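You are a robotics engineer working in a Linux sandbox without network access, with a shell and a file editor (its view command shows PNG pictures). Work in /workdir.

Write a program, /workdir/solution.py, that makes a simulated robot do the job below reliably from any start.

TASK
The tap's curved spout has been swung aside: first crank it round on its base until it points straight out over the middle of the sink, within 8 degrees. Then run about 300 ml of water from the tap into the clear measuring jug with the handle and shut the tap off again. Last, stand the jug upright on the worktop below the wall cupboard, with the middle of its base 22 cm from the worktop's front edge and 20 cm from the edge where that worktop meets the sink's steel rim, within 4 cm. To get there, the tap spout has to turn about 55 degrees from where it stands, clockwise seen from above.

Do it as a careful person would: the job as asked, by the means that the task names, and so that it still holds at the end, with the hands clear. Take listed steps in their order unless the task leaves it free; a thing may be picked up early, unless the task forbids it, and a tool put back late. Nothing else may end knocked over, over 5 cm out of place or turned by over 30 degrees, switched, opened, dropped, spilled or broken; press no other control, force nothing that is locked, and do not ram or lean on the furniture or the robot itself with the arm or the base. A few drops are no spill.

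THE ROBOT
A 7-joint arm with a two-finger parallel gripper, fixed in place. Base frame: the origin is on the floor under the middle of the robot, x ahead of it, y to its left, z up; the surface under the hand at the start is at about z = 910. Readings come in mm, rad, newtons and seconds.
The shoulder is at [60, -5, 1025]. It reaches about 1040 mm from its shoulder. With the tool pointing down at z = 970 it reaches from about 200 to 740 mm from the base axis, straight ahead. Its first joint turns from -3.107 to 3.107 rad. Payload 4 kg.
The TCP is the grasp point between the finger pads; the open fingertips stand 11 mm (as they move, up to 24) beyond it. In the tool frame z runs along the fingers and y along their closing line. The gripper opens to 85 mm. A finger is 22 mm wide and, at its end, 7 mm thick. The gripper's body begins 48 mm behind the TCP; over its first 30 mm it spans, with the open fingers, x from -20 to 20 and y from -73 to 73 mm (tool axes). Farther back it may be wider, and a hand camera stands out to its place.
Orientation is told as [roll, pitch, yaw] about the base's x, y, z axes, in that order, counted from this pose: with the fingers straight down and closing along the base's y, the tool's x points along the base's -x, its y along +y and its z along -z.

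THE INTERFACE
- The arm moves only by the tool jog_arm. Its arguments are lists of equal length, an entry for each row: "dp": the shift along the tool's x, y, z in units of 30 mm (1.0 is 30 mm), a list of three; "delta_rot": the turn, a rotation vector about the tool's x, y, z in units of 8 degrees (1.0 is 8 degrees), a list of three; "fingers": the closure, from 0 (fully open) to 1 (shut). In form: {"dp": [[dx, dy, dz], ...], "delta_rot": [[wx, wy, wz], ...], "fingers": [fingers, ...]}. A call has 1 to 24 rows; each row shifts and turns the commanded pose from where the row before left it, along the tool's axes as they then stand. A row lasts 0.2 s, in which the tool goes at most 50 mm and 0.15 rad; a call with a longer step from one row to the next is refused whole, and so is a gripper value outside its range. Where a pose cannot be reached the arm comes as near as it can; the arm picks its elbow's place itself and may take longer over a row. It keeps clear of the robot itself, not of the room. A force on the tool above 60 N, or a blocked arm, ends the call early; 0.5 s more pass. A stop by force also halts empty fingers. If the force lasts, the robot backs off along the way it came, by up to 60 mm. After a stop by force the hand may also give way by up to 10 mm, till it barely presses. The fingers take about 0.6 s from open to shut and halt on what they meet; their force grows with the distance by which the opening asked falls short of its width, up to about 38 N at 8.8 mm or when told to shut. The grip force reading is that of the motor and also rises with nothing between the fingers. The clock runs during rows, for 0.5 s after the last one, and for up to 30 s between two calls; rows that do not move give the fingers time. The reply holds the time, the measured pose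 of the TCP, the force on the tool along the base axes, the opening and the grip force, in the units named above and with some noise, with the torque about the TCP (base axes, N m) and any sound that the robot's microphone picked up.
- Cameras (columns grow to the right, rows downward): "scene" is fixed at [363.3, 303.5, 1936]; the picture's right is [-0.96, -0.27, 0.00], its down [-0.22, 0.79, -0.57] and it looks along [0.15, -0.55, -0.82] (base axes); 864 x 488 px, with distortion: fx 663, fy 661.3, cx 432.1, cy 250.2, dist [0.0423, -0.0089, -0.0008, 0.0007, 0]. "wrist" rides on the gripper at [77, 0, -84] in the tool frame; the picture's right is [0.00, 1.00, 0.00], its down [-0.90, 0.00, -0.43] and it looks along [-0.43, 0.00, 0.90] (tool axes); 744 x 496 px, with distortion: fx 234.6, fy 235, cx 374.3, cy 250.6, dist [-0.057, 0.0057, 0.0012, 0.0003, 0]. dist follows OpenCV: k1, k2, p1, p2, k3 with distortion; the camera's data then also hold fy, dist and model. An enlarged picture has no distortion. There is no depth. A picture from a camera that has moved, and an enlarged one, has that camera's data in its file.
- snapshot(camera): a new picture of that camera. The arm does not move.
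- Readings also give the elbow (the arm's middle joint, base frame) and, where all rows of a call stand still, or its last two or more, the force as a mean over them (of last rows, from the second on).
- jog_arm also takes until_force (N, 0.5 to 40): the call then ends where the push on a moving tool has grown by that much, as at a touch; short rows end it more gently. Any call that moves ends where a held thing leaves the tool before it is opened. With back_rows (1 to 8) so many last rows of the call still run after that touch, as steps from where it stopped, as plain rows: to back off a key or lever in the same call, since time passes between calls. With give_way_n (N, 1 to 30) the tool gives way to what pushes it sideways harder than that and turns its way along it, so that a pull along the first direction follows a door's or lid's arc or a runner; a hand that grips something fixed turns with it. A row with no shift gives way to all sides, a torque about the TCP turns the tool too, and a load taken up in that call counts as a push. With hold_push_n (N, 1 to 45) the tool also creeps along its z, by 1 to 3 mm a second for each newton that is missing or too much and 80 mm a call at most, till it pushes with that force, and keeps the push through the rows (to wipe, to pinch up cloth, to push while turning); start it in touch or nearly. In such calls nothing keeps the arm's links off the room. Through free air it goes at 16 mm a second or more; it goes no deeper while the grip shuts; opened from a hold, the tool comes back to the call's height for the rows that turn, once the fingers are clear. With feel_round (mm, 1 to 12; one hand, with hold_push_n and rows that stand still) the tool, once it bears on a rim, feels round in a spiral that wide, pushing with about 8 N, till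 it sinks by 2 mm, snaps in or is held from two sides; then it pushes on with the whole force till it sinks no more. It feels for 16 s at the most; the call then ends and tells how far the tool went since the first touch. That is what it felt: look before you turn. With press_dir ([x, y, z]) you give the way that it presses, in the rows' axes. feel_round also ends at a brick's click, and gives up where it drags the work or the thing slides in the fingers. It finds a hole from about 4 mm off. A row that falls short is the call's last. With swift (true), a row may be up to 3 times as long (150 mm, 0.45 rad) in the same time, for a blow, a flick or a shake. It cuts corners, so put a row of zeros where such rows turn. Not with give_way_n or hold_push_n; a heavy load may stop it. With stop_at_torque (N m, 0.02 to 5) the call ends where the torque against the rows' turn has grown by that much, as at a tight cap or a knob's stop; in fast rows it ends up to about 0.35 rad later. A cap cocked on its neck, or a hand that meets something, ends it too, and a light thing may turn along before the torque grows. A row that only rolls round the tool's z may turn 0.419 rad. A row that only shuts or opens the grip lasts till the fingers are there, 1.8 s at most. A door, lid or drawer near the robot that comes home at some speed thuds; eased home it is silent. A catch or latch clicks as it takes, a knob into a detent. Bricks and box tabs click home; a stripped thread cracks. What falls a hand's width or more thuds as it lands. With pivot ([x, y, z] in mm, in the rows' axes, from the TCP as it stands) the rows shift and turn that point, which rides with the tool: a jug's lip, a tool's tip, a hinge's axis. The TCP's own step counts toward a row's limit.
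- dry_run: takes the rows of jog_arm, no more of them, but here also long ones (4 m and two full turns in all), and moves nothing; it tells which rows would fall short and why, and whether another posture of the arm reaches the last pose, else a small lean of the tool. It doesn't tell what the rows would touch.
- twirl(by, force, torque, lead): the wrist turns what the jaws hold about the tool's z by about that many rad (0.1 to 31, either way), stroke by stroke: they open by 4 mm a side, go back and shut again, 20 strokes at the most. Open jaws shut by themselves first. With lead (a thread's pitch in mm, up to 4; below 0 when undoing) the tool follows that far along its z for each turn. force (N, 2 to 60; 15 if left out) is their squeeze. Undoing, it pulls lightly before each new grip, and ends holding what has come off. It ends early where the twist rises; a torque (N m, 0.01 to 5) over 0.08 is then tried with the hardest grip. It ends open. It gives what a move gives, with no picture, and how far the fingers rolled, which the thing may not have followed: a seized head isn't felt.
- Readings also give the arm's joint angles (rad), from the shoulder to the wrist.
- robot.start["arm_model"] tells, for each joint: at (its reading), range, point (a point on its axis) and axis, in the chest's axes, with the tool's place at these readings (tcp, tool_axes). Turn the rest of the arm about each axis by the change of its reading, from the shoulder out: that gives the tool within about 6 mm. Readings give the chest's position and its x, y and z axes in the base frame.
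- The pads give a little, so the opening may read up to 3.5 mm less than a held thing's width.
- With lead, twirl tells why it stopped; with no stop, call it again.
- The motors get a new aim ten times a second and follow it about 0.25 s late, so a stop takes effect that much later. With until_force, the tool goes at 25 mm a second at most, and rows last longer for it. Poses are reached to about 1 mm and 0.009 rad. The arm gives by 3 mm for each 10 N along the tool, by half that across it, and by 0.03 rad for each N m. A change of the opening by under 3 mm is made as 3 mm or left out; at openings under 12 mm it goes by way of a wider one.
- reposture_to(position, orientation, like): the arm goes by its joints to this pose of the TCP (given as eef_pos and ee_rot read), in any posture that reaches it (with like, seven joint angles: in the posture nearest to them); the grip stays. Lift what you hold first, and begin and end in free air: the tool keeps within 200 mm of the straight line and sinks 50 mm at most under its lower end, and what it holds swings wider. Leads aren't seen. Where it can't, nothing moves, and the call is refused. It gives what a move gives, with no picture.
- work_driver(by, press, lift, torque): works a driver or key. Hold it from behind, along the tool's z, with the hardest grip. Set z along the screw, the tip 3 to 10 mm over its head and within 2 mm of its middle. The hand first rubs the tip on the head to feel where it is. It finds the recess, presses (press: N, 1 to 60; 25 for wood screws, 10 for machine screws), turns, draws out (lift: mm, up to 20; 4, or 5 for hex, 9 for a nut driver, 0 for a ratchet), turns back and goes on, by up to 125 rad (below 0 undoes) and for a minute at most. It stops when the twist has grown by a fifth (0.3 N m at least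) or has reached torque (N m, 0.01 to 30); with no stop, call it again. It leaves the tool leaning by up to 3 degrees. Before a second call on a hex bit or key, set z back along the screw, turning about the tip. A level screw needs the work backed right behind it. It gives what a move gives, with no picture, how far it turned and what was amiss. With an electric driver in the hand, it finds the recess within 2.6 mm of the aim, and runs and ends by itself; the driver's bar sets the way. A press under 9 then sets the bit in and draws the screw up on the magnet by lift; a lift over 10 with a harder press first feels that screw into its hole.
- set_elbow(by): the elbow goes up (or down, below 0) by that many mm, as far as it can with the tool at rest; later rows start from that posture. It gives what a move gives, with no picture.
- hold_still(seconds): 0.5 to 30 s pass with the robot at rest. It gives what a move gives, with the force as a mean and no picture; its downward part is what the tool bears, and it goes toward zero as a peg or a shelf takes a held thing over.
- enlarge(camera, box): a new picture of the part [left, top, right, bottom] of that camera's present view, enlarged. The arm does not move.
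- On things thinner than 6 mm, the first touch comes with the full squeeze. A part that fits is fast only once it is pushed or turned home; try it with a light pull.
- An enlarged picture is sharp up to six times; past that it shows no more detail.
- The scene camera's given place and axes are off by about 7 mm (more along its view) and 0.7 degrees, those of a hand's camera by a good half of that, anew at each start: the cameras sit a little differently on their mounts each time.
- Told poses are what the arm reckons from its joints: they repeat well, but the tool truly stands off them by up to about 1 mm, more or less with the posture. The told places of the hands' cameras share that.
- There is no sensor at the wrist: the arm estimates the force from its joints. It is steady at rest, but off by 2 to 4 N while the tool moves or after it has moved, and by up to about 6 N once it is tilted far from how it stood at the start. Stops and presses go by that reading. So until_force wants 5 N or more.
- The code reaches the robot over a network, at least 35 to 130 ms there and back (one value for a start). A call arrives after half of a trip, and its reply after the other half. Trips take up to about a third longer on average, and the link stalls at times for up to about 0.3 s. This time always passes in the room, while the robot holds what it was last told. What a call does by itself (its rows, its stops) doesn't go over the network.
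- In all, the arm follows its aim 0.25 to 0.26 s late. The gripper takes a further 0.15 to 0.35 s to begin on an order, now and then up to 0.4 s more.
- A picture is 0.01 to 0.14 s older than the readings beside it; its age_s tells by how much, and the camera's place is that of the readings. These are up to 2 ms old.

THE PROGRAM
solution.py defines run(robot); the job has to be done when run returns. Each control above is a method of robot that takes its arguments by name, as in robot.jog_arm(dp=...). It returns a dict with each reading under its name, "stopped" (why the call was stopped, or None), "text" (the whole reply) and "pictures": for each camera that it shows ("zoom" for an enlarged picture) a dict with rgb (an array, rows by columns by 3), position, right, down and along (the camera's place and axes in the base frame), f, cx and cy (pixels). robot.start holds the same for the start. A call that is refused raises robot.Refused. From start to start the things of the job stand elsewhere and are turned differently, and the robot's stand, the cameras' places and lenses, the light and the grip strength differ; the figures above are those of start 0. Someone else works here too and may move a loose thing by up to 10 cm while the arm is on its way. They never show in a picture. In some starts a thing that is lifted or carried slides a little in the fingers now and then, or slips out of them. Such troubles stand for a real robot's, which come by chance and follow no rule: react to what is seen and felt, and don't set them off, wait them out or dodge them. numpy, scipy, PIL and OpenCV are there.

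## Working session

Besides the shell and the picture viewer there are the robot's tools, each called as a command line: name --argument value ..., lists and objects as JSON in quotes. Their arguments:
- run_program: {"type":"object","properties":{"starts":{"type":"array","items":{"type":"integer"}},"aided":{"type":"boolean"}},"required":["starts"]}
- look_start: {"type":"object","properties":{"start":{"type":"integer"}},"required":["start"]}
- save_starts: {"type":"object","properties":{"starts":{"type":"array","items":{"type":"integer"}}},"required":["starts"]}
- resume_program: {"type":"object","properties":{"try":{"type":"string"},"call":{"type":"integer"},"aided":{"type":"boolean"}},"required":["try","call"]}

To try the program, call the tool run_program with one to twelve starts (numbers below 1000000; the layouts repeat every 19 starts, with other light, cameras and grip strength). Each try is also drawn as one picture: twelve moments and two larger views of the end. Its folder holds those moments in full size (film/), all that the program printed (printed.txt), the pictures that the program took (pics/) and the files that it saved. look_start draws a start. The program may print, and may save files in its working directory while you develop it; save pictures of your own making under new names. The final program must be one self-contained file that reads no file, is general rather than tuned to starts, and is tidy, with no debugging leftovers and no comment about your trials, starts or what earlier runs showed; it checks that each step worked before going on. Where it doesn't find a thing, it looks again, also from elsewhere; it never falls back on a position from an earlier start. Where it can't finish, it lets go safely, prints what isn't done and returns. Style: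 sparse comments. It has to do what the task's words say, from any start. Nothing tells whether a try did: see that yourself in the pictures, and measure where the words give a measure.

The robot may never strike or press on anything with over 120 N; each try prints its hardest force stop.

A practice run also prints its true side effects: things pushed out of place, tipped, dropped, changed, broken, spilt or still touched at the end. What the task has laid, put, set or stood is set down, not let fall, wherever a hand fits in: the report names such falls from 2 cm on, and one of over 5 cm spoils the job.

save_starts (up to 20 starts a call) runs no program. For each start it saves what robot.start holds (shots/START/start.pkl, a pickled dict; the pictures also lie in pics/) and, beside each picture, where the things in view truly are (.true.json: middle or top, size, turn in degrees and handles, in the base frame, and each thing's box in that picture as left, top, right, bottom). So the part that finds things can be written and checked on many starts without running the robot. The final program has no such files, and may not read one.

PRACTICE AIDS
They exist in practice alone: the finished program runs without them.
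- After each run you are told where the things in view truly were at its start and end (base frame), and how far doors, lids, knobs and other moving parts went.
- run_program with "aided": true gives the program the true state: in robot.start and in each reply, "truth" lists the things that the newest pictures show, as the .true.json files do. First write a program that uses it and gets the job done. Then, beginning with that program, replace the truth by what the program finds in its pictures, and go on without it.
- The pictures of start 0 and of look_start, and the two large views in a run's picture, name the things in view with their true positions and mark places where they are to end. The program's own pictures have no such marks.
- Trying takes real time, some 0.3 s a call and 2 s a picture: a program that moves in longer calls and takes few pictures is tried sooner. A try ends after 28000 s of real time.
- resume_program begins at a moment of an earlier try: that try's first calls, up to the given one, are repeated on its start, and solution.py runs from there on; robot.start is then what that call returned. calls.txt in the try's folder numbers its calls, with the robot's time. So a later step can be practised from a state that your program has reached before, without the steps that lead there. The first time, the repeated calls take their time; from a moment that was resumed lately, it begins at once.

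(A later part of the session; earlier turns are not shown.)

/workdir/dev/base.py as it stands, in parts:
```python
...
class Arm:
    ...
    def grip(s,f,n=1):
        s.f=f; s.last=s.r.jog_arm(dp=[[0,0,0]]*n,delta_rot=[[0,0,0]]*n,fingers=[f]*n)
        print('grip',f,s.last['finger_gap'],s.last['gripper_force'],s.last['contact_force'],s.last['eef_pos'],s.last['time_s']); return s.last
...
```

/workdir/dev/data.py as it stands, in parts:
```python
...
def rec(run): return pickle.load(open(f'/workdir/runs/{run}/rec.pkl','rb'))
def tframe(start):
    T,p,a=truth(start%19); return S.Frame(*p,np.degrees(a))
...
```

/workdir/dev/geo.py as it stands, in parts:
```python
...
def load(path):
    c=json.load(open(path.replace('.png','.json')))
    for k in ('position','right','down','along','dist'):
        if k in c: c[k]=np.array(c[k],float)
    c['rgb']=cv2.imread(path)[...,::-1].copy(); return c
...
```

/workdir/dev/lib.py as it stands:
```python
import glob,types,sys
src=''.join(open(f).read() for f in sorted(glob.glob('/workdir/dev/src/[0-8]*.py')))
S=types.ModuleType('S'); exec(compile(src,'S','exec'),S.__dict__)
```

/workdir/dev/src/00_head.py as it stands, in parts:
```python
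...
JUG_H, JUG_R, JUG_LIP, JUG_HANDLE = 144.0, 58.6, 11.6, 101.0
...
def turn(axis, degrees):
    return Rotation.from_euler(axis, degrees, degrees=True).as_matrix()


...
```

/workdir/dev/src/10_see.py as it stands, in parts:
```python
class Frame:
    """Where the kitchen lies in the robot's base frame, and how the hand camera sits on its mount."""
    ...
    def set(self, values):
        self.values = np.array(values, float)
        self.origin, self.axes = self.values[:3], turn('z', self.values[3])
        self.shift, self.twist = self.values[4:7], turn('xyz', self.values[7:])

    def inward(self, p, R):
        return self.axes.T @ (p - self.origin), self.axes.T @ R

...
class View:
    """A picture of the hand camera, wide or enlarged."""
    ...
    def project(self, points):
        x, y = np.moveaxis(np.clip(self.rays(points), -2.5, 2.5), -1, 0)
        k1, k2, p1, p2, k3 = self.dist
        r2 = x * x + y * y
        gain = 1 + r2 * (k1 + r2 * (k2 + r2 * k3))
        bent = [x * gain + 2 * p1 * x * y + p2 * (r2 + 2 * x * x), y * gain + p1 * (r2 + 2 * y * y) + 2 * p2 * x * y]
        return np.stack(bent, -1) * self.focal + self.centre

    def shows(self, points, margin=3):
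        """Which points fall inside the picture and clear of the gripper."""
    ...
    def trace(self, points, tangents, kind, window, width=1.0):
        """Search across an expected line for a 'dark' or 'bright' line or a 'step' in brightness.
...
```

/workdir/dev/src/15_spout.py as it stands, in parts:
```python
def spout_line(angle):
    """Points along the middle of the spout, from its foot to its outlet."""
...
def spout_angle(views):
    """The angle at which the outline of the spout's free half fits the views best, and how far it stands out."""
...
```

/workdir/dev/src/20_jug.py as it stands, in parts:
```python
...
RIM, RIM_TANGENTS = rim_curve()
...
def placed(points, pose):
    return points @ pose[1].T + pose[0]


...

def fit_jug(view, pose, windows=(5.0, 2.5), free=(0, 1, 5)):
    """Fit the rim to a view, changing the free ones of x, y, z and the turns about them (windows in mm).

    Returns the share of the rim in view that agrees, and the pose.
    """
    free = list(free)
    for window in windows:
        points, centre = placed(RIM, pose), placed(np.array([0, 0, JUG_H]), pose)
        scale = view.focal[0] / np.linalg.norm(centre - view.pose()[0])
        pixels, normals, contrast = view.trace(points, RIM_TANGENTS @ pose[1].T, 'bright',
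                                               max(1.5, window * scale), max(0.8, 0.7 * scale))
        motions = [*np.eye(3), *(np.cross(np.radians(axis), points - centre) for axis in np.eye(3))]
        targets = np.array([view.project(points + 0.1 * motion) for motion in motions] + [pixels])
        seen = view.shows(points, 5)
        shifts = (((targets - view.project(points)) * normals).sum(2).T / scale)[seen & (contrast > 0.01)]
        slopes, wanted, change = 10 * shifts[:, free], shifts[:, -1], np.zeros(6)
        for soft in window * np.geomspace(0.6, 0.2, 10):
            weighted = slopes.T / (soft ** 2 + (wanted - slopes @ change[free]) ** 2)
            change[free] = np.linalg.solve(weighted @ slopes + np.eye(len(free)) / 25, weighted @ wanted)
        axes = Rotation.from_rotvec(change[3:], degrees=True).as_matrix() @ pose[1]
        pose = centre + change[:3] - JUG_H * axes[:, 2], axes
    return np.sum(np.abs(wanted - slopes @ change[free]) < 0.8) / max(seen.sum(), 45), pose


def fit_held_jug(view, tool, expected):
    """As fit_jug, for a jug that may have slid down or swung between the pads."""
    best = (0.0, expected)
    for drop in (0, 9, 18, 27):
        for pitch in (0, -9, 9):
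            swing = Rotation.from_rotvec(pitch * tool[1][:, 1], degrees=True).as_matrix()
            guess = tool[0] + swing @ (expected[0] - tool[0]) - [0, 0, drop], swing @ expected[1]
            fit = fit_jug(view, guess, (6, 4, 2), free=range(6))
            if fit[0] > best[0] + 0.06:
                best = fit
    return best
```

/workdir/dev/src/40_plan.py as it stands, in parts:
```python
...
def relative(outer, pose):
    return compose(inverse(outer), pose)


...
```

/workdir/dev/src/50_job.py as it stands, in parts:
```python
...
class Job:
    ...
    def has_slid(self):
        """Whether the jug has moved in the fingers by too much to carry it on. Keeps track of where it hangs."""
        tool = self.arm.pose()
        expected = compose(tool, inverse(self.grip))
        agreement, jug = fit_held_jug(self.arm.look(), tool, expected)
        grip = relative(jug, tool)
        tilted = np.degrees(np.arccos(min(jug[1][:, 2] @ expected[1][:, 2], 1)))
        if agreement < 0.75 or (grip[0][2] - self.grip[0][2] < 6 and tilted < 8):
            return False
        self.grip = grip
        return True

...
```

```bash
cd /workdir && for s in 5 1 7; do echo == $s; grep -v '^water\|^ran\|^stroke' runs/016_start$s/log.txt | cut -c1-90; done; cat dev/truth.py | head -40
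```

```text
== 5
spout 51.0 m2.14
UNWIND [1.0, 0.2, 1.3, 1.2, -0.2, 1.9, 0.3]
spout 2.5 m2.39
sight [-420, -250, 1200] ([-294, -510, 910], -100)
pick True at -67 tilt 35 gap 8.1 F 22.6
  held q1.00 drop -3 tilt 1 gap 8.1 TRUE top-tcp 15 tilt 1
  held q0.72 drop 11 tilt 9 gap 8.1 TRUE top-tcp 18 tilt 1
  held q0.85 drop 8 tilt 7 gap 8.1 TRUE top-tcp 17 tilt 1
SLID
  down -2.0 [1.7, -0.5, -0.1]
sight [-360, -40, 1000] NONE
sight [-300, -160, 970] ([-268, 1, 740], -6)
pick True at -67 tilt 25 gap 6.1 F 22.3
  held q0.82 drop 9 tilt 6 gap 6.1 TRUE top-tcp 17 tilt 0
SLID
  down -2.5999999999999996 [0.8, -0.1, 0.6]
sight [-360, -40, 1000] ([-260, -1, 740], -14)
pick True at -57 tilt 25 gap 6.7 F 22.7
  held q0.82 drop 13 tilt 7 gap 6.7 TRUE top-tcp 19 tilt 1
SLID
  down -5.0 [0.7, 1.2, 0.1]
sight [-360, -40, 1000] ([-254, -11, 740], -23)
pick True at -47 tilt 25 gap 6.1 F 23.2
  held q0.86 drop 3 tilt 1 gap 6.1 TRUE top-tcp 19 tilt 0
  held q0.92 drop 1 tilt 1 gap 6.1 TRUE top-tcp 19 tilt 1
  down 0.0 [0.3, 1.0, 0.5]
sight [-360, -40, 1000] ([-197, -1, 740], -37)
sight [-360, -40, 1000] ([-197, -1, 740], -37)
sight [-300, -160, 970] ([-197, -3, 740], -37)
sight [-360, -40, 1000] ([-197, -1, 740], -37)
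sight [-300, -160, 970] NONE
sight [-370, 70, 980] ([-198, -1, 740], -35)
sight [-360, -40, 1000] ([-197, -1, 740], -37)
sight [-300, -160, 970] NONE
sight [-370, 70, 980] ([-198, -1, 740], -35)
pick True at -57 tilt 20 gap 6.4 F 22.9
  held q0.82 drop 4 tilt 2 gap 6.4 TRUE top-tcp 22 tilt 1
  held q1.00 drop -1 tilt 1 gap 6.4 TRUE top-tcp 21 tilt 1
  held q1.00 drop -2 tilt 1 gap 6.4 TRUE top-tcp 22 tilt 1
  held q1.00 drop -0 tilt 6 gap 6.1 TRUE top-tcp 26 tilt 5
  down 4.899999999999999 [2.0, -0.4, -2.2]
sight [-420, -250, 1200] ([-321, -474, 910], -117)
== 1
spout 54.5 m2.27
spout 1.0 m2.44
sight [-420, -250, 1200] ([-400, -403, 910], -120)
UNWIND [3.0, -0.1, 2.2, 1.2, 0.1, 1.8, -0.0]
MOVED
pick False at -57 tilt 30 gap 38.1 F 0.2
sight [-420, -250, 1200] ([-338, -468, 910], -120)
pick True at -57 tilt 30 gap 6.3 F 23.1
  held q1.00 drop -0 tilt 1 gap 6.3 TRUE top-tcp 15 tilt 0
  held q0.86 drop -1 tilt 0 gap 6.3 TRUE top-tcp 18 tilt 1
  held q0.85 drop 11 tilt 7 gap 6.3 TRUE top-tcp 17 tilt 1
SLID
  down -2.6999999999999993 [0.1, -0.8, -1.6]
sight [-360, -40, 1000] NONE
sight [-300, -160, 970] ([-277, -6, 740], -9)
pick True at 77 tilt 20 gap 5.9 F 22.0
  held q1.00 drop 0 tilt 1 gap 5.9 TRUE top-tcp 21 tilt 1
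  held q1.00 drop 1 tilt 1 gap 5.9 TRUE top-tcp 21 tilt 1
  down -0.09999999999999964 [-2.0, -1.6, -2.2]
sight [-360, -40, 1000] ([-198, 2, 740], -16)
sight [-360, -40, 1000] ([-198, 2, 740], -16)
sight [-300, -160, 970] ([-197, 1, 740], -14)
sight [-360, -40, 1000] ([-198, 2, 740], -16)
sight [-300, -160, 970] ([-197, 1, 740], -14)
sight [-360, -40, 1000] ([-198, 2, 740], -16)
sight [-300, -160, 970] ([-197, 1, 740], -14)
pick True at -57 tilt 25 gap 5.9 F 22.5
  held q0.96 drop -2 tilt 1 gap 5.5 TRUE top-tcp 18 tilt 0
  held q0.88 drop -0 tilt 0 gap 5.5 TRUE top-tcp 18 tilt 0
  held q0.86 drop -3 tilt 1 gap 5.5 TRUE top-tcp 18 tilt 0
  held q1.00 drop 0 tilt 0 gap 5.9 TRUE top-tcp 19 tilt 1
  down 0.1999999999999993 [-1.8, 1.5, -1.4]
sight [-420, -250, 1200] ([-330, -470, 910], -93)
== 7
spout 54.5 m2.11
UNWIND [1.6, 0.1, 1.1, 1.2, -0.1, 1.8, 0.2]
spout 2.0 m1.85
sight [-420, -250, 1200] ([-414, -465, 910], -143)
MOVED
pick False at -47 tilt 25 gap 38.4 F 0.0
sight [-420, -250, 1200] ([-396, -533, 910], -146)
pick True at -47 tilt 25 gap 6.0 F 26.6
  held q0.98 drop 2 tilt 0 gap 6.0 TRUE top-tcp 14 tilt 1
  held q0.68 drop -19 tilt 8 gap 4.8 TRUE top-tcp 24 tilt 9
  held q0.86 drop 12 tilt 7 gap 4.8 TRUE top-tcp 25 tilt 9
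SLID
  down -3.9000000000000004 [2.3, 3.0, -1.7]
sight [-360, -40, 1000] NONE
sight [-300, -160, 970] ([-279, -12, 740], -35)
pick True at 77 tilt 40 gap 7.2 F 27.1
  held q1.00 drop 0 tilt 1 gap 7.7 TRUE top-tcp 11 tilt 1
  held q0.94 drop 2 tilt 2 gap 6.7 TRUE top-tcp 15 tilt 3
  down 2.5 [0.9, 0.6, 0.0]
sight [-360, -40, 1000] ([-190, -9, 740], -30)
sight [-360, -40, 1000] ([-190, -9, 740], -30)
sight [-300, -160, 970] ([-189, -11, 740], -28)
sight [-360, -40, 1000] ([-190, -9, 740], -30)
sight [-300, -160, 970] ([-189, -11, 740], -28)
sight [-360, -40, 1000] ([-190, -9, 740], -30)
sight [-300, -160, 970] ([-189, -11, 740], -28)
pick True at -47 tilt 25 gap 6.0 F 26.6
  held q0.94 drop 0 tilt 1 gap 6.0 TRUE top-tcp 18 tilt 1
  held q0.94 drop -0 tilt 1 gap 6.0 TRUE top-tcp 20 tilt 1
  held q0.88 drop -4 tilt 2 gap 6.0 TRUE top-tcp 20 tilt 1
  held q1.00 drop 10 tilt 3 gap 5.5 TRUE top-tcp 14 tilt 3
SLID
  down -1.9000000000000004 [0.2, 0.1, -1.1]
sight [-420, -250, 1200] ([-334, -465, 910], -120)
import json,pickle,numpy as np
def truth(i):
    T={}
    for c in ('wrist','scene'):
        for t in json.load(open(f'/workdir/shots/{i}/pics/000_{c}.true.json'))['things']: T[t['name']]=t
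    p=np.array(T['tap spout']['pivot']); h=np.array(T['tap spout']['handles'][0])
    a=np.degrees(np.arctan2(*(h-p)[1::-1]))-55+180
    a=round(((a+180)%360-180)/5)*5
    return T,p[:2],np.radians(a)
if __name__=='__main__':
  for i in range(19):
    T,p,a=truth(i)
    R=np.array([[np.cos(a),np.sin(a)],[-np.sin(a),np.cos(a)]])
    j=T['measuring jug']; y=np.radians(j['yaw'])
    c=np.array(j['centre'][:2])-np.array([np.cos(y),np.sin(y)])*0
    d=pickle.load(open(f'/workdir/shots/{i}/start.pkl','rb'))
    print(i,round(np.degrees(a)),'base',(R@-p).round(),'jug',(R@(c-p)).round(),'yaw',(j['yaw']-round(np.degrees(a))+180)%360-180,'hand',(R@(np.array(d['eef_pos'][:2])-p)).round(),'hd',np.linalg.norm(np.array(j['handles'][0][:2])-c).round(),'dist',np.linalg.norm(c).round(),d['joint angles'], [k for k in T if k not in('tap spout','measuring jug','right sink unit worktop')])
```

View /workdir/runs/016_start5/film.png

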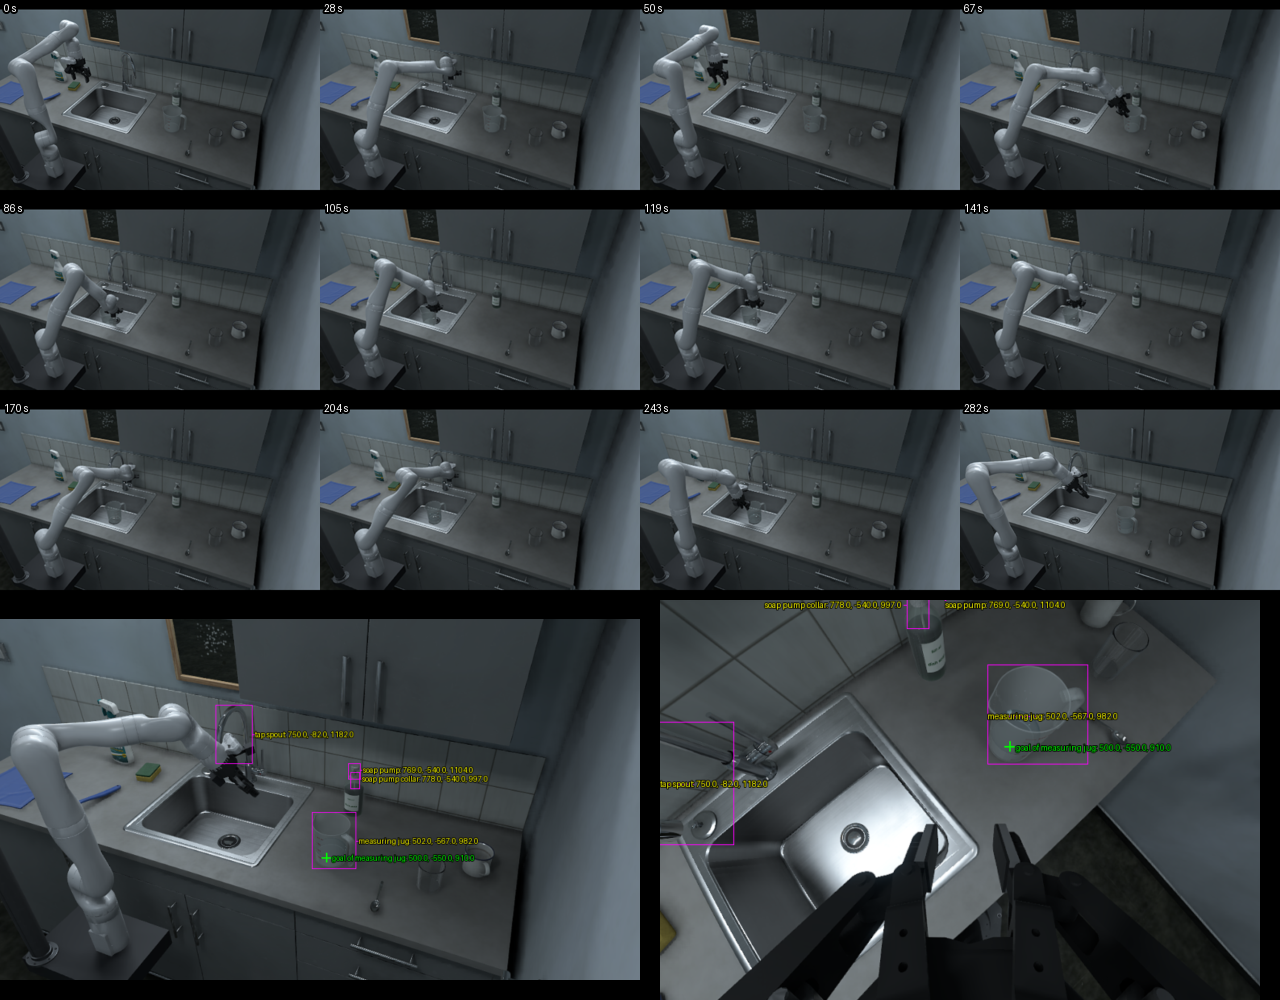

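```bash
cd /workdir/dev && cat > held.py <<'E'
import glob,pickle,numpy as np,cv2
from lib import S
def cases(pattern):
    out=[]
    for d in sorted(glob.glob('/workdir/runs/'+pattern)):
        try: R=pickle.load(open(d+'/rec.pkl','rb'))
        except Exception: continue
        for i,e in enumerate(R):
            if e[0]=='held' and e[1]=='note':
                sn=R[i-1]; F=S.Frame(); F.set(e[3]['frame']); last=sn[4]
                v=S.View(sn[3]['pictures']['wrist'],F,last['finger_gap'])
                tool=F.inward(np.array(last['eef_pos']),S.turn('xyz',np.degrees(last['ee_rot']))@S.DOWN)
                t=[x for x in sn[3].get('truth',[]) if x['name']=='measuring jug']
                out.append((d.split('/')[-1],v,tool,e[3]['expected'],t[0] if t else None))
    return out
def draw(v,poses):
    im=np.ascontiguousarray(v.rgb[...,::-1]).copy(); im=cv2.resize(im,None,fx=2,fy=2,interpolation=cv2.INTER_CUBIC)
    for pose,c in zip(poses,[(0,0,255),(0,255,0),(255,0,0)]):
        P=S.placed(S.RIM,pose)
        for (x,y),s in list(zip(v.project(P),v.shows(P,5)))[::2]:
            cv2.circle(im,(int(2*x+.5),int(2*y+.5)),2 if s else 1,c,-1)
    return im
E
cat > h2.py <<'E'
from held import *
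C=cases('016_start5')
ims=[]
for n,v,tool,exp,t in [C[i] for i in (0,1,2,3,4,7)]:
    q,p=S.fit_held_jug(v,tool,exp)
    ims.append(draw(v,[exp,p])[60:700,250:1250])
print(C[0][4])
cv2.imwrite('/workdir/view/h2.png',cv2.resize(np.vstack([np.hstack(ims[i:i+2]) for i in (0,2,4)]),None,fx=.8,fy=.8,interpolation=cv2.INTER_AREA))
E
python3 h2.py
```

```text
{'name': 'measuring jug', 'centre': [538.0, -601.0, 1018.0], 'size': [173.0, 120.0, 145.0], 'yaw': -98.0, 'tilt': 1, 'foot_top_z': [944.0, 1092.0], 'handles': [[527.0, -680.0, 1026.0]]}
```

View /workdir/view/h2.png

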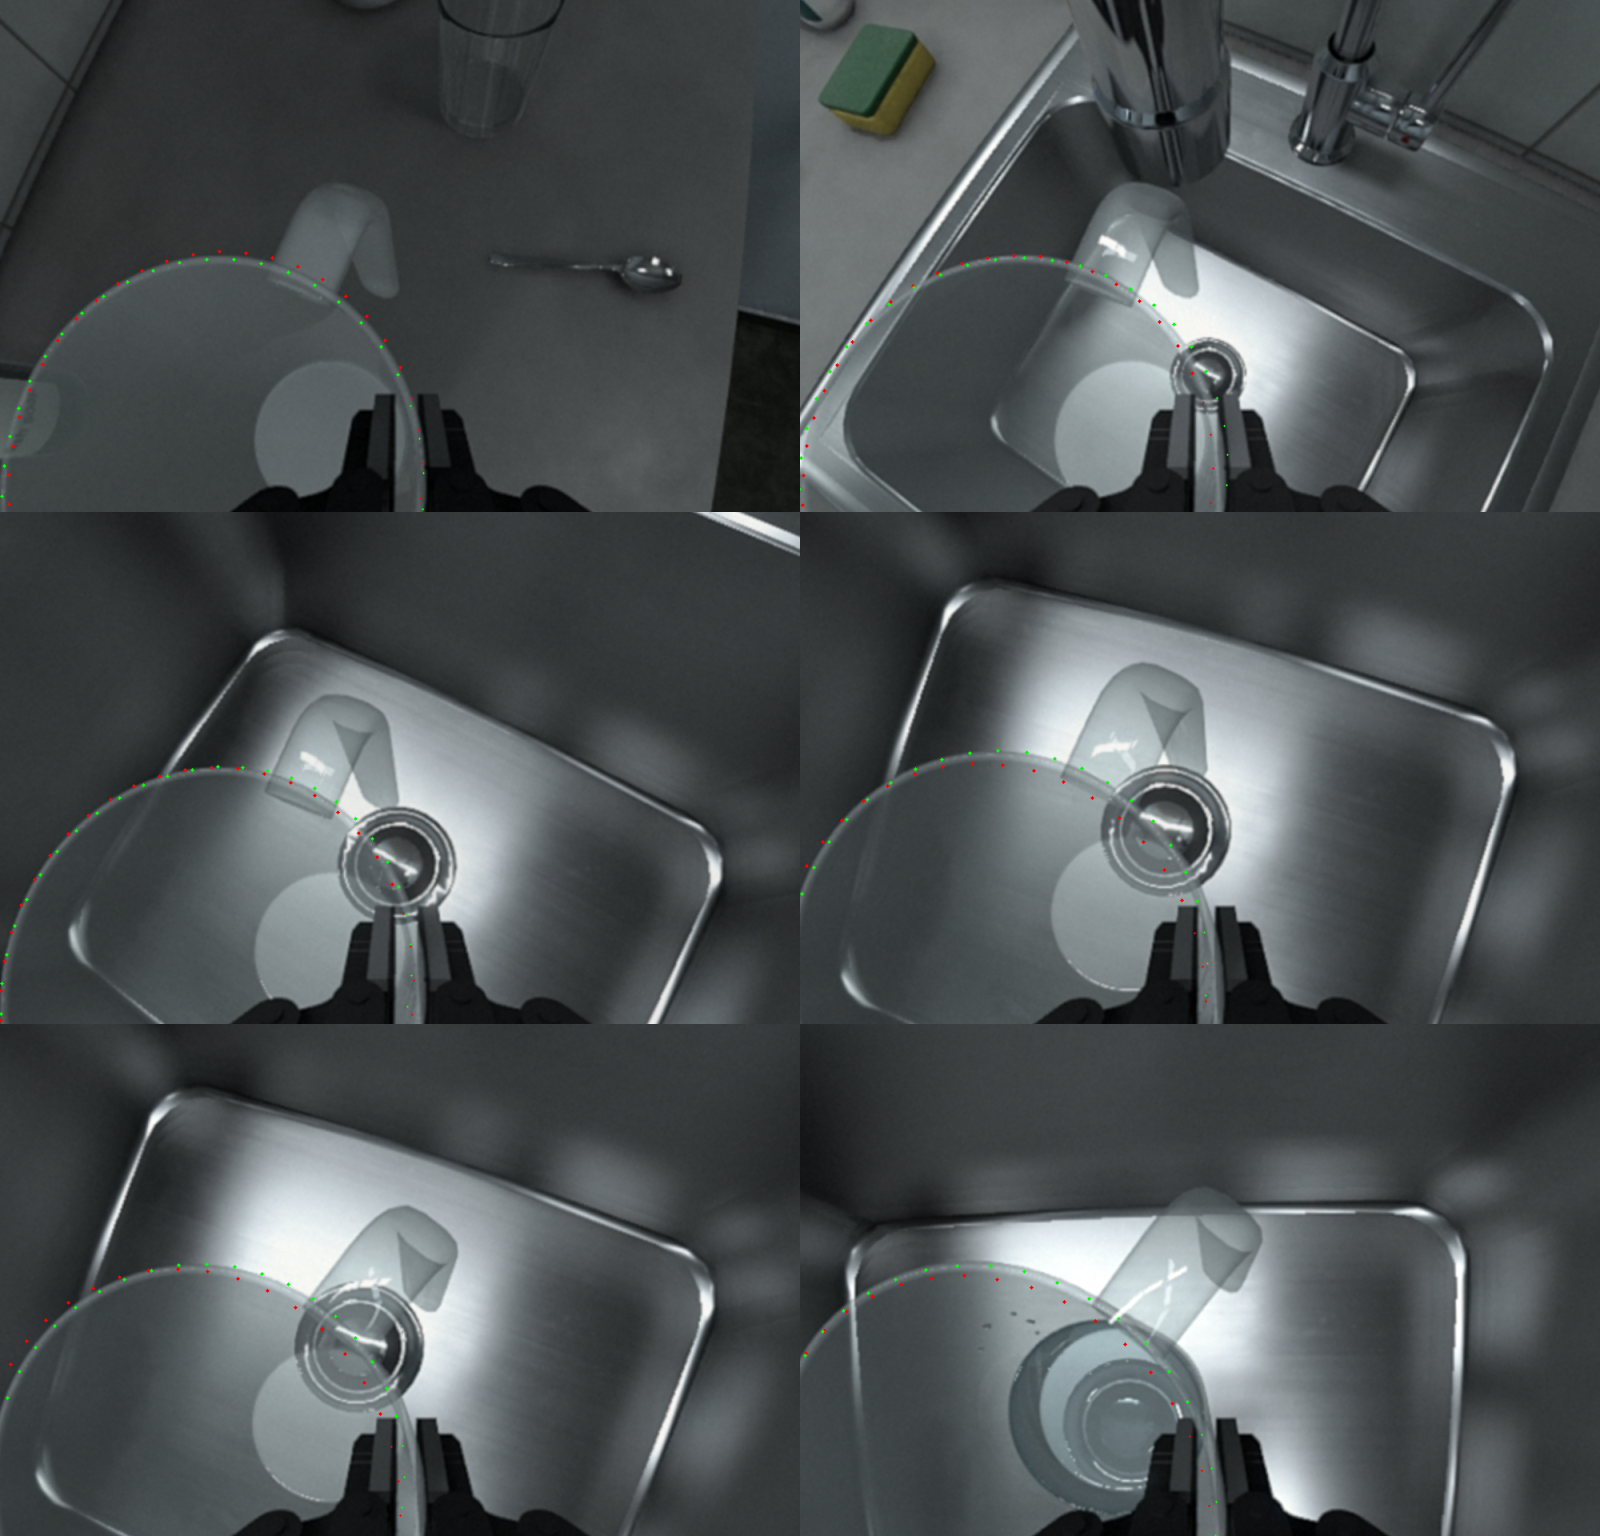

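```bash
cd /workdir/dev && cat > h3.py <<'E'
from held import *
from scipy.spatial.transform import Rotation
import sys
def fit(view,pose,windows,spread,pivot,axes0):
    total=np.zeros(6); stiff=np.diag(1/np.square(spread))
    for window in windows:
        points=S.placed(S.RIM,pose); centre=points.mean(0)
        scale=view.focal[0]/np.linalg.norm(centre-view.pose()[0])
        pixels,normals,contrast=view.trace(points,S.RIM_TANGENTS@pose[1].T,'bright',max(1.5,window*scale),max(.8,.7*scale))
        motions=[*axes0.T,*(np.cross(np.radians(a),points-pivot) for a in axes0.T)]
        targets=np.array([view.project(points+.1*m) for m in motions]+[pixels])
        seen=view.shows(points,5)
        shifts=(((targets-view.project(points))*normals).sum(2).T/scale)[seen&(contrast>.01)]
        slopes,wanted,change=10*shifts[:,:6],shifts[:,-1],np.zeros(6)
        for soft in window*np.geomspace(.6,.2,10):
            w=slopes.T/(soft**2+(wanted-slopes@change)**2)
            change=np.linalg.solve(w@slopes+stiff,w@wanted-stiff@total)
        total+=change
        T=Rotation.from_rotvec(axes0@change[3:],degrees=True).as_matrix()
        pose=pivot+T@(pose[0]-pivot)+axes0@change[:3],T@pose[1]
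    return np.sum(np.abs(wanted-slopes@change)<.8)/max(seen.sum(),45),pose
def held(view,tool,expected,spread):
    best=(0.,expected); y=tool[1][:,1]*[1,1,0]; y/=np.linalg.norm(y); ax=np.c_[np.cross(y,[0,0,1]),y,[0,0,1]]
    for drop in (0,9,18,27):
        for pitch in (0,-9,9):
            swing=Rotation.from_rotvec(pitch*tool[1][:,1],degrees=True).as_matrix()
            guess=tool[0]+swing@(expected[0]-tool[0])-[0,0,drop],swing@expected[1]
            f=fit(view,guess,(6,4,2),spread,tool[0],ax)
            if f[0]>best[0]+.06: best=f
    return best
if __name__=='__main__':
  C=cases('01[56]_*')
  for n,v,tool,exp,t in C:
    s='%-12s ey %4.1f true dz %3.0f tilt %2d '%(n,np.linalg.norm(S.relative(exp,tool)[0][:2])-57.1,S.placed(np.array([0,0,72.5]),exp)[2]-t['centre'][2],t['tilt'])
    for spread in ([5]*6,[1,1,3,1,3,1],[.5,.5,2,.5,2,1]):
        q,p=held(v,tool,exp,np.array(spread,float))
        s+='| q%.2f drop %3.0f dz %3.0f tilt %2.0f '%(q,S.relative(p,tool)[0][2]-S.relative(exp,tool)[0][2],S.placed(np.array([0,0,72.5]),exp)[2]-S.placed(np.array([0,0,72.5]),p)[2],np.degrees(np.arccos(min(1,p[1][2,2]))))
    print(s)
E
python3 h3.py | cut -c5-
```

```text
start0   ey  0.3 true dz   4 tilt  3 | q1.00 drop   2 dz   9 tilt  7 | q0.88 drop  14 dz  16 tilt  3 | q0.58 drop  16 dz  16 tilt  2 
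start0   ey  0.3 true dz   1 tilt  1 | q0.78 drop   8 dz   5 tilt  3 | q0.74 drop   4 dz   3 tilt  1 | q0.70 drop   3 dz   3 tilt  1 
start0   ey  0.3 true dz   0 tilt  1 | q0.90 drop   0 dz  -0 tilt  1 | q0.84 drop   3 dz   3 tilt  1 | q0.82 drop   3 dz   3 tilt  1 
start0   ey  0.3 true dz   2 tilt  3 | q0.86 drop  -1 dz  -0 tilt  3 | q0.86 drop   4 dz   4 tilt  1 | q0.86 drop   4 dz   4 tilt  1 
start13  ey  0.6 true dz  -0 tilt  1 | q1.00 drop  -1 dz  -1 tilt  0 | q0.98 drop   0 dz  -0 tilt  0 | q0.88 drop   1 dz   1 tilt  1 
start13  ey  0.6 true dz  -1 tilt  1 | q0.78 drop   0 dz   1 tilt  2 | q0.82 drop   1 dz   1 tilt  2 | q0.84 drop   1 dz   1 tilt  1 
start13  ey  0.6 true dz  -1 tilt  1 | q0.86 drop   0 dz  -1 tilt  1 | q0.80 drop  -0 dz   0 tilt  1 | q0.84 drop   0 dz   1 tilt  1 
start13  ey  0.6 true dz  -0 tilt  1 | q0.89 drop   2 dz   3 tilt  6 | q0.73 drop   0 dz   0 tilt  1 | q0.86 drop   0 dz   1 tilt  1 
start13  ey -1.3 true dz  -1 tilt  0 | q0.83 drop   3 dz   3 tilt  6 | q0.80 drop   1 dz   1 tilt  4 | q0.86 drop   0 dz   0 tilt  2 
start13  ey -1.3 true dz  29 tilt  9 | q1.00 drop  24 dz  29 tilt  8 | q0.43 drop  12 dz  14 tilt  3 | q0.38 drop  11 dz  11 tilt  1 
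start13  ey -0.8 true dz  -1 tilt  0 | q0.96 drop   0 dz  -1 tilt  1 | q0.96 drop   1 dz  -0 tilt  0 | q0.88 drop   1 dz   0 tilt  1 
start13  ey -0.8 true dz  -0 tilt  1 | q0.96 drop  -0 dz  -1 tilt  1 | q0.96 drop   0 dz  -0 tilt  1 | q0.84 drop   0 dz   0 tilt  1 
start13  ey -0.8 true dz  -0 tilt  1 | q0.64 drop   3 dz   0 tilt  3 | q0.68 drop   1 dz   0 tilt  1 | q0.66 drop   1 dz   1 tilt  1 
start13  ey -0.8 true dz  -1 tilt  1 | q0.98 drop  -1 dz  -1 tilt  0 | q0.98 drop  -0 dz  -0 tilt  0 | q0.98 drop   0 dz   0 tilt  1 
start7   ey -0.9 true dz  -1 tilt  1 | q1.00 drop  -0 dz  -1 tilt  1 | q1.00 drop   2 dz   1 tilt  2 | q0.90 drop   2 dz   2 tilt  1 
start7   ey -0.9 true dz  -0 tilt  1 | q0.70 drop  -1 dz  -1 tilt  1 | q0.71 drop   1 dz   1 tilt  1 | q0.71 drop   1 dz   1 tilt  1 
start7   ey -0.9 true dz  -1 tilt  1 | q0.90 drop   1 dz   0 tilt  0 | q0.88 drop   1 dz   0 tilt  0 | q0.88 drop   0 dz   0 tilt  0 
start7   ey -0.9 true dz  -1 tilt  1 | q0.88 drop  -1 dz  -1 tilt  0 | q0.90 drop   1 dz   0 tilt  0 | q0.88 drop   1 dz   0 tilt  0 
start7   ey -0.6 true dz  -0 tilt  0 | q0.90 drop  -0 dz  -0 tilt  1 | q0.88 drop   2 dz   1 tilt  0 | q0.84 drop   2 dz   2 tilt  1 
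start7   ey -0.6 true dz  -1 tilt  0 | q1.00 drop   2 dz   1 tilt  1 | q1.00 drop   3 dz   2 tilt  1 | q0.92 drop   2 dz   1 tilt  1 
start7   ey -0.6 true dz  -1 tilt  0 | q0.84 drop  -2 dz  -1 tilt  1 | q0.82 drop   1 dz   1 tilt  1 | q0.76 drop   2 dz   2 tilt  1 
start7   ey -0.6 true dz   3 tilt  1 | q1.00 drop   4 dz   4 tilt  1 | q1.00 drop   5 dz   4 tilt  0 | q0.94 drop   5 dz   5 tilt  1 
start0   ey  1.5 true dz  -0 tilt  0 | q0.98 drop  -0 dz  -1 tilt  0 | q1.00 drop   2 dz   1 tilt  1 | q0.84 drop   3 dz   2 tilt  3 
start0   ey  1.5 true dz  -0 tilt  1 | q0.74 drop   1 dz   1 tilt  2 | q0.76 drop   2 dz   2 tilt  2 | q0.73 drop   2 dz   2 tilt  2 
start0   ey  1.5 true dz  -1 tilt  1 | q0.90 drop  -1 dz  -1 tilt  1 | q0.84 drop   2 dz   2 tilt  2 | q0.86 drop   2 dz   2 tilt  2 
start0   ey  1.5 true dz  -0 tilt  1 | q0.90 drop  -2 dz  -2 tilt  1 | q0.88 drop   2 dz   2 tilt  2 | q0.88 drop   2 dz   2 tilt  2 
start0   ey -0.7 true dz  -0 tilt  0 | q0.88 drop   1 dz   1 tilt  2 | q0.88 drop   1 dz   1 tilt  2 | q0.90 drop   1 dz   2 tilt  2 
start0   ey -0.7 true dz   0 tilt  0 | q1.00 drop   0 dz  -0 tilt  0 | q0.98 drop   2 dz   1 tilt  1 | q0.86 drop   3 dz   3 tilt  2 
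start0   ey -0.7 true dz   0 tilt  0 | q0.84 drop   1 dz   0 tilt  1 | q0.84 drop   2 dz   1 tilt  1 | q0.76 drop   2 dz   2 tilt  1 
start0   ey -0.7 true dz  -1 tilt  4 | q0.98 drop  -1 dz  -1 tilt  4 | q0.98 drop   1 dz   0 tilt  4 | q1.00 drop   1 dz   1 tilt  3 
start1   ey  0.5 true dz  -1 tilt  0 | q1.00 drop   0 dz  -0 tilt  1 | q0.96 drop   3 dz   2 tilt  1 | q0.83 drop   4 dz   3 tilt  2 
start1   ey  0.5 true dz  -0 tilt  1 | q0.84 drop   3 dz   2 tilt  2 | q0.86 drop   3 dz   2 tilt  2 | q0.75 drop   3 dz   3 tilt  2 
start1   ey  0.5 true dz  -0 tilt  1 | q0.86 drop   1 dz   1 tilt  1 | q0.86 drop   3 dz   2 tilt  2 | q0.87 drop   3 dz   2 tilt  1 
start1   ey  0.1 true dz  -1 tilt  1 | q1.00 drop   1 dz  -1 tilt  1 | q1.00 drop   1 dz  -0 tilt  1 | q0.96 drop   0 dz  -0 tilt  1 
start1   ey  0.1 true dz  -1 tilt  1 | q1.00 drop   1 dz  -0 tilt  1 | q1.00 drop   1 dz  -0 tilt  1 | q1.00 drop   0 dz  -1 tilt  1 
start1   ey  1.6 true dz  -0 tilt  0 | q0.86 drop   2 dz   1 tilt  1 | q0.87 drop   3 dz   2 tilt  1 | q0.83 drop   3 dz   3 tilt  1 
start1   ey  1.6 true dz  -0 tilt  0 | q0.90 drop  -0 dz  -1 tilt  0 | q0.90 drop   3 dz   2 tilt  1 | q0.87 drop   3 dz   3 tilt  1 
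start1   ey  1.6 true dz  -0 tilt  0 | q0.88 drop  -2 dz  -2 tilt  1 | q0.79 drop   3 dz   2 tilt  1 | q0.73 drop   3 dz   3 tilt  2 
start1   ey  1.6 true dz  -0 tilt  1 | q1.00 drop   0 dz   0 tilt  0 | q1.00 drop   4 dz   2 tilt  2 | q0.79 drop   4 dz   4 tilt  2 
start13  ey  0.7 true dz  -1 tilt  1 | q0.98 drop  -1 dz  -1 tilt  0 | q0.98 drop  -0 dz  -1 tilt  0 | q0.88 drop   0 dz   0 tilt  1 
start13  ey  0.7 true dz  -1 tilt  1 | q0.80 drop  -1 dz   0 tilt  1 | q0.84 drop  -0 dz   0 tilt  1 | q0.82 drop   1 dz   1 tilt  1 
start13  ey  0.7 true dz  -1 tilt  1 | q0.85 drop   1 dz   1 tilt  3 | q0.84 drop  -0 dz  -0 tilt  1 | q0.86 drop   0 dz   0 tilt  1 
start13  ey  0.7 true dz  -0 tilt  5 | q0.85 drop   1 dz   1 tilt  1 | q0.94 drop  -1 dz  -1 tilt  3 | q0.90 drop  -0 dz  -0 tilt  3 
start13  ey -0.3 true dz  -0 tilt  0 | q0.82 drop   5 dz   3 tilt  5 | q0.82 drop   2 dz   1 tilt  3 | q0.80 drop   1 dz   1 tilt  4 
start13  ey -0.3 true dz   3 tilt  5 | q0.96 drop   3 dz   2 tilt  5 | q0.96 drop   3 dz   2 tilt  5 | q0.84 drop   3 dz   3 tilt  4 
start13  ey -0.3 true dz   4 tilt  5 | q0.74 drop   5 dz   3 tilt  6 | q0.76 drop   5 dz   3 tilt  6 | q0.52 drop   2 dz   2 tilt  7 
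start13  ey -0.3 true dz   4 tilt  6 | q1.00 drop   2 dz   2 tilt  6 | q1.00 drop   3 dz   3 tilt  5 | q0.98 drop   3 dz   3 tilt  5 
start3   ey  3.0 true dz  -1 tilt  1 | q1.00 drop   2 dz   0 tilt  2 | q1.00 drop   3 dz   1 tilt  3 | q0.79 drop   2 dz   2 tilt  3 
start3   ey  3.0 true dz  -1 tilt  1 | q0.85 drop   1 dz   1 tilt  2 | q0.79 drop   3 dz   3 tilt  3 | q0.75 drop   3 dz   3 tilt  3 
start3   ey  3.0 true dz  -1 tilt  1 | q0.94 drop  -0 dz  -1 tilt  2 | q0.91 drop   5 dz   3 tilt  4 | q0.81 drop   3 dz   3 tilt  3 
start3   ey  3.0 true dz  -1 tilt  1 | q0.90 drop  -1 dz  -2 tilt  1 | q0.75 drop   2 dz   2 tilt  3 | q0.75 drop   2 dz   3 tilt  3 
start3   ey -0.6 true dz   0 tilt  0 | q0.88 drop  -1 dz  -1 tilt  0 | q0.90 drop   2 dz   1 tilt  1 | q0.82 drop   2 dz   1 tilt  1 
start3   ey -0.6 true dz  -0 tilt  0 | q0.88 drop  -0 dz  -1 tilt  0 | q0.90 drop   2 dz   1 tilt  1 | q0.88 drop   2 dz   2 tilt  2 
start3   ey -0.6 true dz   0 tilt  0 | q0.94 drop   2 dz   1 tilt  1 | q0.94 drop   2 dz   1 tilt  1 | q0.88 drop   2 dz   1 tilt  1 
start3   ey -0.6 true dz   0 tilt  1 | q1.00 drop   1 dz   1 tilt  0 | q1.00 drop   2 dz   1 tilt  1 | q1.00 drop   2 dz   1 tilt  1 
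start5   ey -3.1 true dz  -1 tilt  1 | q1.00 drop  -2 dz  -2 tilt  1 | q1.00 drop  -1 dz  -1 tilt  1 | q1.00 drop  -1 dz  -1 tilt  1 
start5   ey -3.1 true dz  -3 tilt  1 | q0.76 drop   3 dz   1 tilt  4 | q0.78 drop   1 dz  -0 tilt  3 | q0.76 drop   1 dz  -0 tilt  1 
start5   ey -3.1 true dz  -2 tilt  1 | q0.84 drop   6 dz   3 tilt  4 | q0.82 drop   1 dz   1 tilt  1 | q0.84 drop   1 dz   0 tilt  1 
start5   ey -1.0 true dz  -0 tilt  0 | q0.80 drop   3 dz   2 tilt  1 | q0.78 drop   3 dz   2 tilt  1 | q0.82 drop   2 dz   2 tilt  1 
start5   ey  0.2 true dz  -1 tilt  1 | q0.82 drop   3 dz   2 tilt  2 | q0.88 drop   3 dz   2 tilt  2 | q0.80 drop   3 dz   3 tilt  2 
start5   ey -0.7 true dz  -1 tilt  0 | q0.86 drop   2 dz   1 tilt  1 | q0.90 drop   4 dz   3 tilt  2 | q0.84 drop   3 dz   2 tilt  3 
start5   ey -0.7 true dz  -0 tilt  1 | q0.92 drop   1 dz   1 tilt  1 | q0.92 drop   2 dz   2 tilt  2 | q0.88 drop   2 dz   2 tilt  2 
start5   ey -1.6 true dz  -1 tilt  1 | q0.88 drop   2 dz   1 tilt  1 | q0.90 drop   1 dz   1 tilt  0 | q0.94 drop   2 dz   1 tilt  0 
start5   ey -1.6 true dz  -0 tilt  1 | q0.98 drop  -1 dz  -1 tilt  1 | q1.00 drop   3 dz   2 tilt  1 | q0.92 drop   2 dz   2 tilt  1 
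start5   ey -1.6 true dz  -0 tilt  1 | q1.00 drop  -1 dz  -1 tilt  1 | q1.00 drop   1 dz   1 tilt  0 | q0.90 drop   2 dz   2 tilt  1 
start5   ey -1.6 true dz   3 tilt  5 | q1.00 drop   0 dz   3 tilt  5 | q1.00 drop   2 dz   4 tilt  5 | q1.00 drop   3 dz   5 tilt  5 
start7   ey -0.4 true dz   1 tilt  1 | q0.98 drop   2 dz   1 tilt  0 | q1.00 drop   3 dz   2 tilt  1 | q0.90 drop   4 dz   3 tilt  1 
start7   ey -0.4 true dz   3 tilt  9 | q0.67 drop  -7 dz  -4 tilt  4 | q0.66 drop  -1 dz  -0 tilt  1 | q0.60 drop  -0 dz   0 tilt  1 
start7   ey -0.4 true dz   2 tilt  9 | q0.92 drop   7 dz   5 tilt  9 | q0.86 drop   4 dz   3 tilt  6 | q0.76 drop   4 dz   4 tilt  6 
start7   ey  0.6 true dz  -0 tilt  1 | q1.00 drop   0 dz  -0 tilt  1 | q1.00 drop   1 dz   0 tilt  1 | q0.98 drop   1 dz   1 tilt  1 
start7   ey  0.6 true dz  -1 tilt  3 | q0.96 drop   2 dz   1 tilt  2 | q0.96 drop   1 dz   1 tilt  3 | q0.96 drop   1 dz   1 tilt  2 
start7   ey -0.5 true dz  -1 tilt  1 | q0.90 drop   3 dz   0 tilt  3 | q0.88 drop   1 dz   1 tilt  0 | q0.86 drop   1 dz   1 tilt  1 
start7   ey -0.5 true dz  -0 tilt  1 | q0.94 drop   0 dz  -0 tilt  1 | q0.94 drop   1 dz   1 tilt  1 | q0.94 drop   1 dz   1 tilt  1 
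start7   ey -0.5 true dz  -1 tilt  1 | q0.86 drop  -1 dz  -1 tilt  0 | q0.84 drop   1 dz   0 tilt  1 | q0.82 drop   1 dz   1 tilt  1 
start7   ey -0.5 true dz   7 tilt  3 | q1.00 drop   9 dz   8 tilt  3 | q0.98 drop  10 dz   9 tilt  1 | q0.90 drop  10 dz  10 tilt  1 
```

```bash
cd /workdir/dev && python3 - <<'E'
p='src/20_jug.py'; s=open(p).read()
a=s.index("def fit_jug"); b=s.index("def fit_held_jug")
s=s[:a]+'''def fit_jug(view, pose, windows=(5.0, 2.5), free=(0, 1, 5), pivot=None):
    """Fit the rim to a view, changing the free ones of x, y, z and the turns about them (windows in mm).

    Returns the share of the rim in view that agrees, and the pose.
    """
    centre = placed(np.array([0, 0, JUG_H]), pose)
    scale = view.focal[0] / np.linalg.norm(centre - view.pose()[0])
    pivot, free, total = centre if pivot is None else pivot, list(free), np.zeros(6)
    for window in windows:
        points = placed(RIM, pose)
        pixels, normals, contrast = view.trace(points, RIM_TANGENTS @ pose[1].T, 'bright',
                                               max(1.5, window * scale), max(0.8, 0.7 * scale))
        motions = [*np.eye(3), *(np.cross(np.radians(axis), points - pivot) for axis in np.eye(3))]
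        targets = np.array([view.project(points + 0.1 * motion) for motion in motions] + [pixels])
        seen = view.shows(points, 5)
        shifts = (((targets - view.project(points)) * normals).sum(2).T / scale)[seen & (contrast > 0.01)]
        slopes, wanted, change = 10 * shifts[:, free], shifts[:, -1], np.zeros(6)
        for soft in window * np.geomspace(0.6, 0.2, 10):
            weighted = 25 * slopes.T / (soft ** 2 + (wanted - slopes @ change[free]) ** 2)
            change[free] = np.linalg.solve(weighted @ slopes + np.eye(len(free)), weighted @ wanted - total[free])
        total += change
        swing = Rotation.from_rotvec(change[3:], degrees=True).as_matrix()
        pose = pivot + swing @ (pose[0] - pivot) + change[:3], swing @ pose[1]
    return np.sum(np.abs(wanted - slopes @ change[free]) < 0.8) / max(seen.sum(), 45), pose


'''+s[b:]
s=s.replace("fit = fit_jug(view, guess, (6, 4, 2), free=range(6))","fit = fit_jug(view, guess, (6, 4, 2), free=range(6), pivot=tool[0])")
open(p,'w').write(s)
p='src/50_job.py'; s=open(p).read()
s=s.replace("self.grip[0][2] < 6 and tilted < 8","self.grip[0][2] < 8 and tilted < 8")
open(p,'w').write(s)
E
cat > sp.py <<'E'
import glob,pickle,numpy as np,cv2,sys
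from lib import S
def spout_views(run):
    R=pickle.load(open(f'/workdir/runs/{run}/rec.pkl','rb'))
    F=S.Frame(); F.set([e[3]['frame'] for e in R if e[1]=='note' and 'frame' in e[3]][0])
    V=[S.View(e[3]['pictures']['wrist'],F,e[4]['finger_gap']) for e in R if e[1]=='snapshot']
    return F,V
if __name__=='__main__':
  rows=[]
  for run in sys.argv[1:]:
    F,V=spout_views(run); print(run,np.round(F.values,1),[S.spout_angle([v]) for v in V[1:5]])
    ims=[]
    for v,a in zip(V[1:5],(55,55,1,1)):
        im=cv2.resize(np.ascontiguousarray(v.rgb[...,::-1]),None,fx=1,fy=1)
        im=np.clip(im*(110/im.mean()),0,255).astype(np.uint8)
        for x,y in v.project(S.spout_line(a))[::2]: cv2.circle(im,(int(x+.5),int(y+.5)),1,(0,0,255),-1)
        ims.append(im[:340,100:650])
    rows+= [np.hstack(ims[:2]),np.hstack(ims[2:])]
  cv2.imwrite('/workdir/view/sp.png',cv2.resize(np.vstack(rows),None,fx=1.3,fy=1.3,interpolation=cv2.INTER_CUBIC))
E
python3 sp.py 016_start0; python3 -c "
from data import *
print(tframe(0).values)"
```

```text
016_start0 [ 7.774e+02 -8.070e+01 -1.400e+00  1.000e-01  1.200e+00  6.000e-01
 -6.000e-01  6.000e-01 -0.000e+00 -2.000e-01] [(np.float64(50.0), np.float32(1.4966552)), (np.float64(32.5), np.float32(1.1779083)), (np.float64(2.0), np.float32(1.9163213)), (np.float64(3.0), np.float32(2.1909957))]
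[778. -80.   0.   0.   0.   0.   0.   0.   0.   0.]
```

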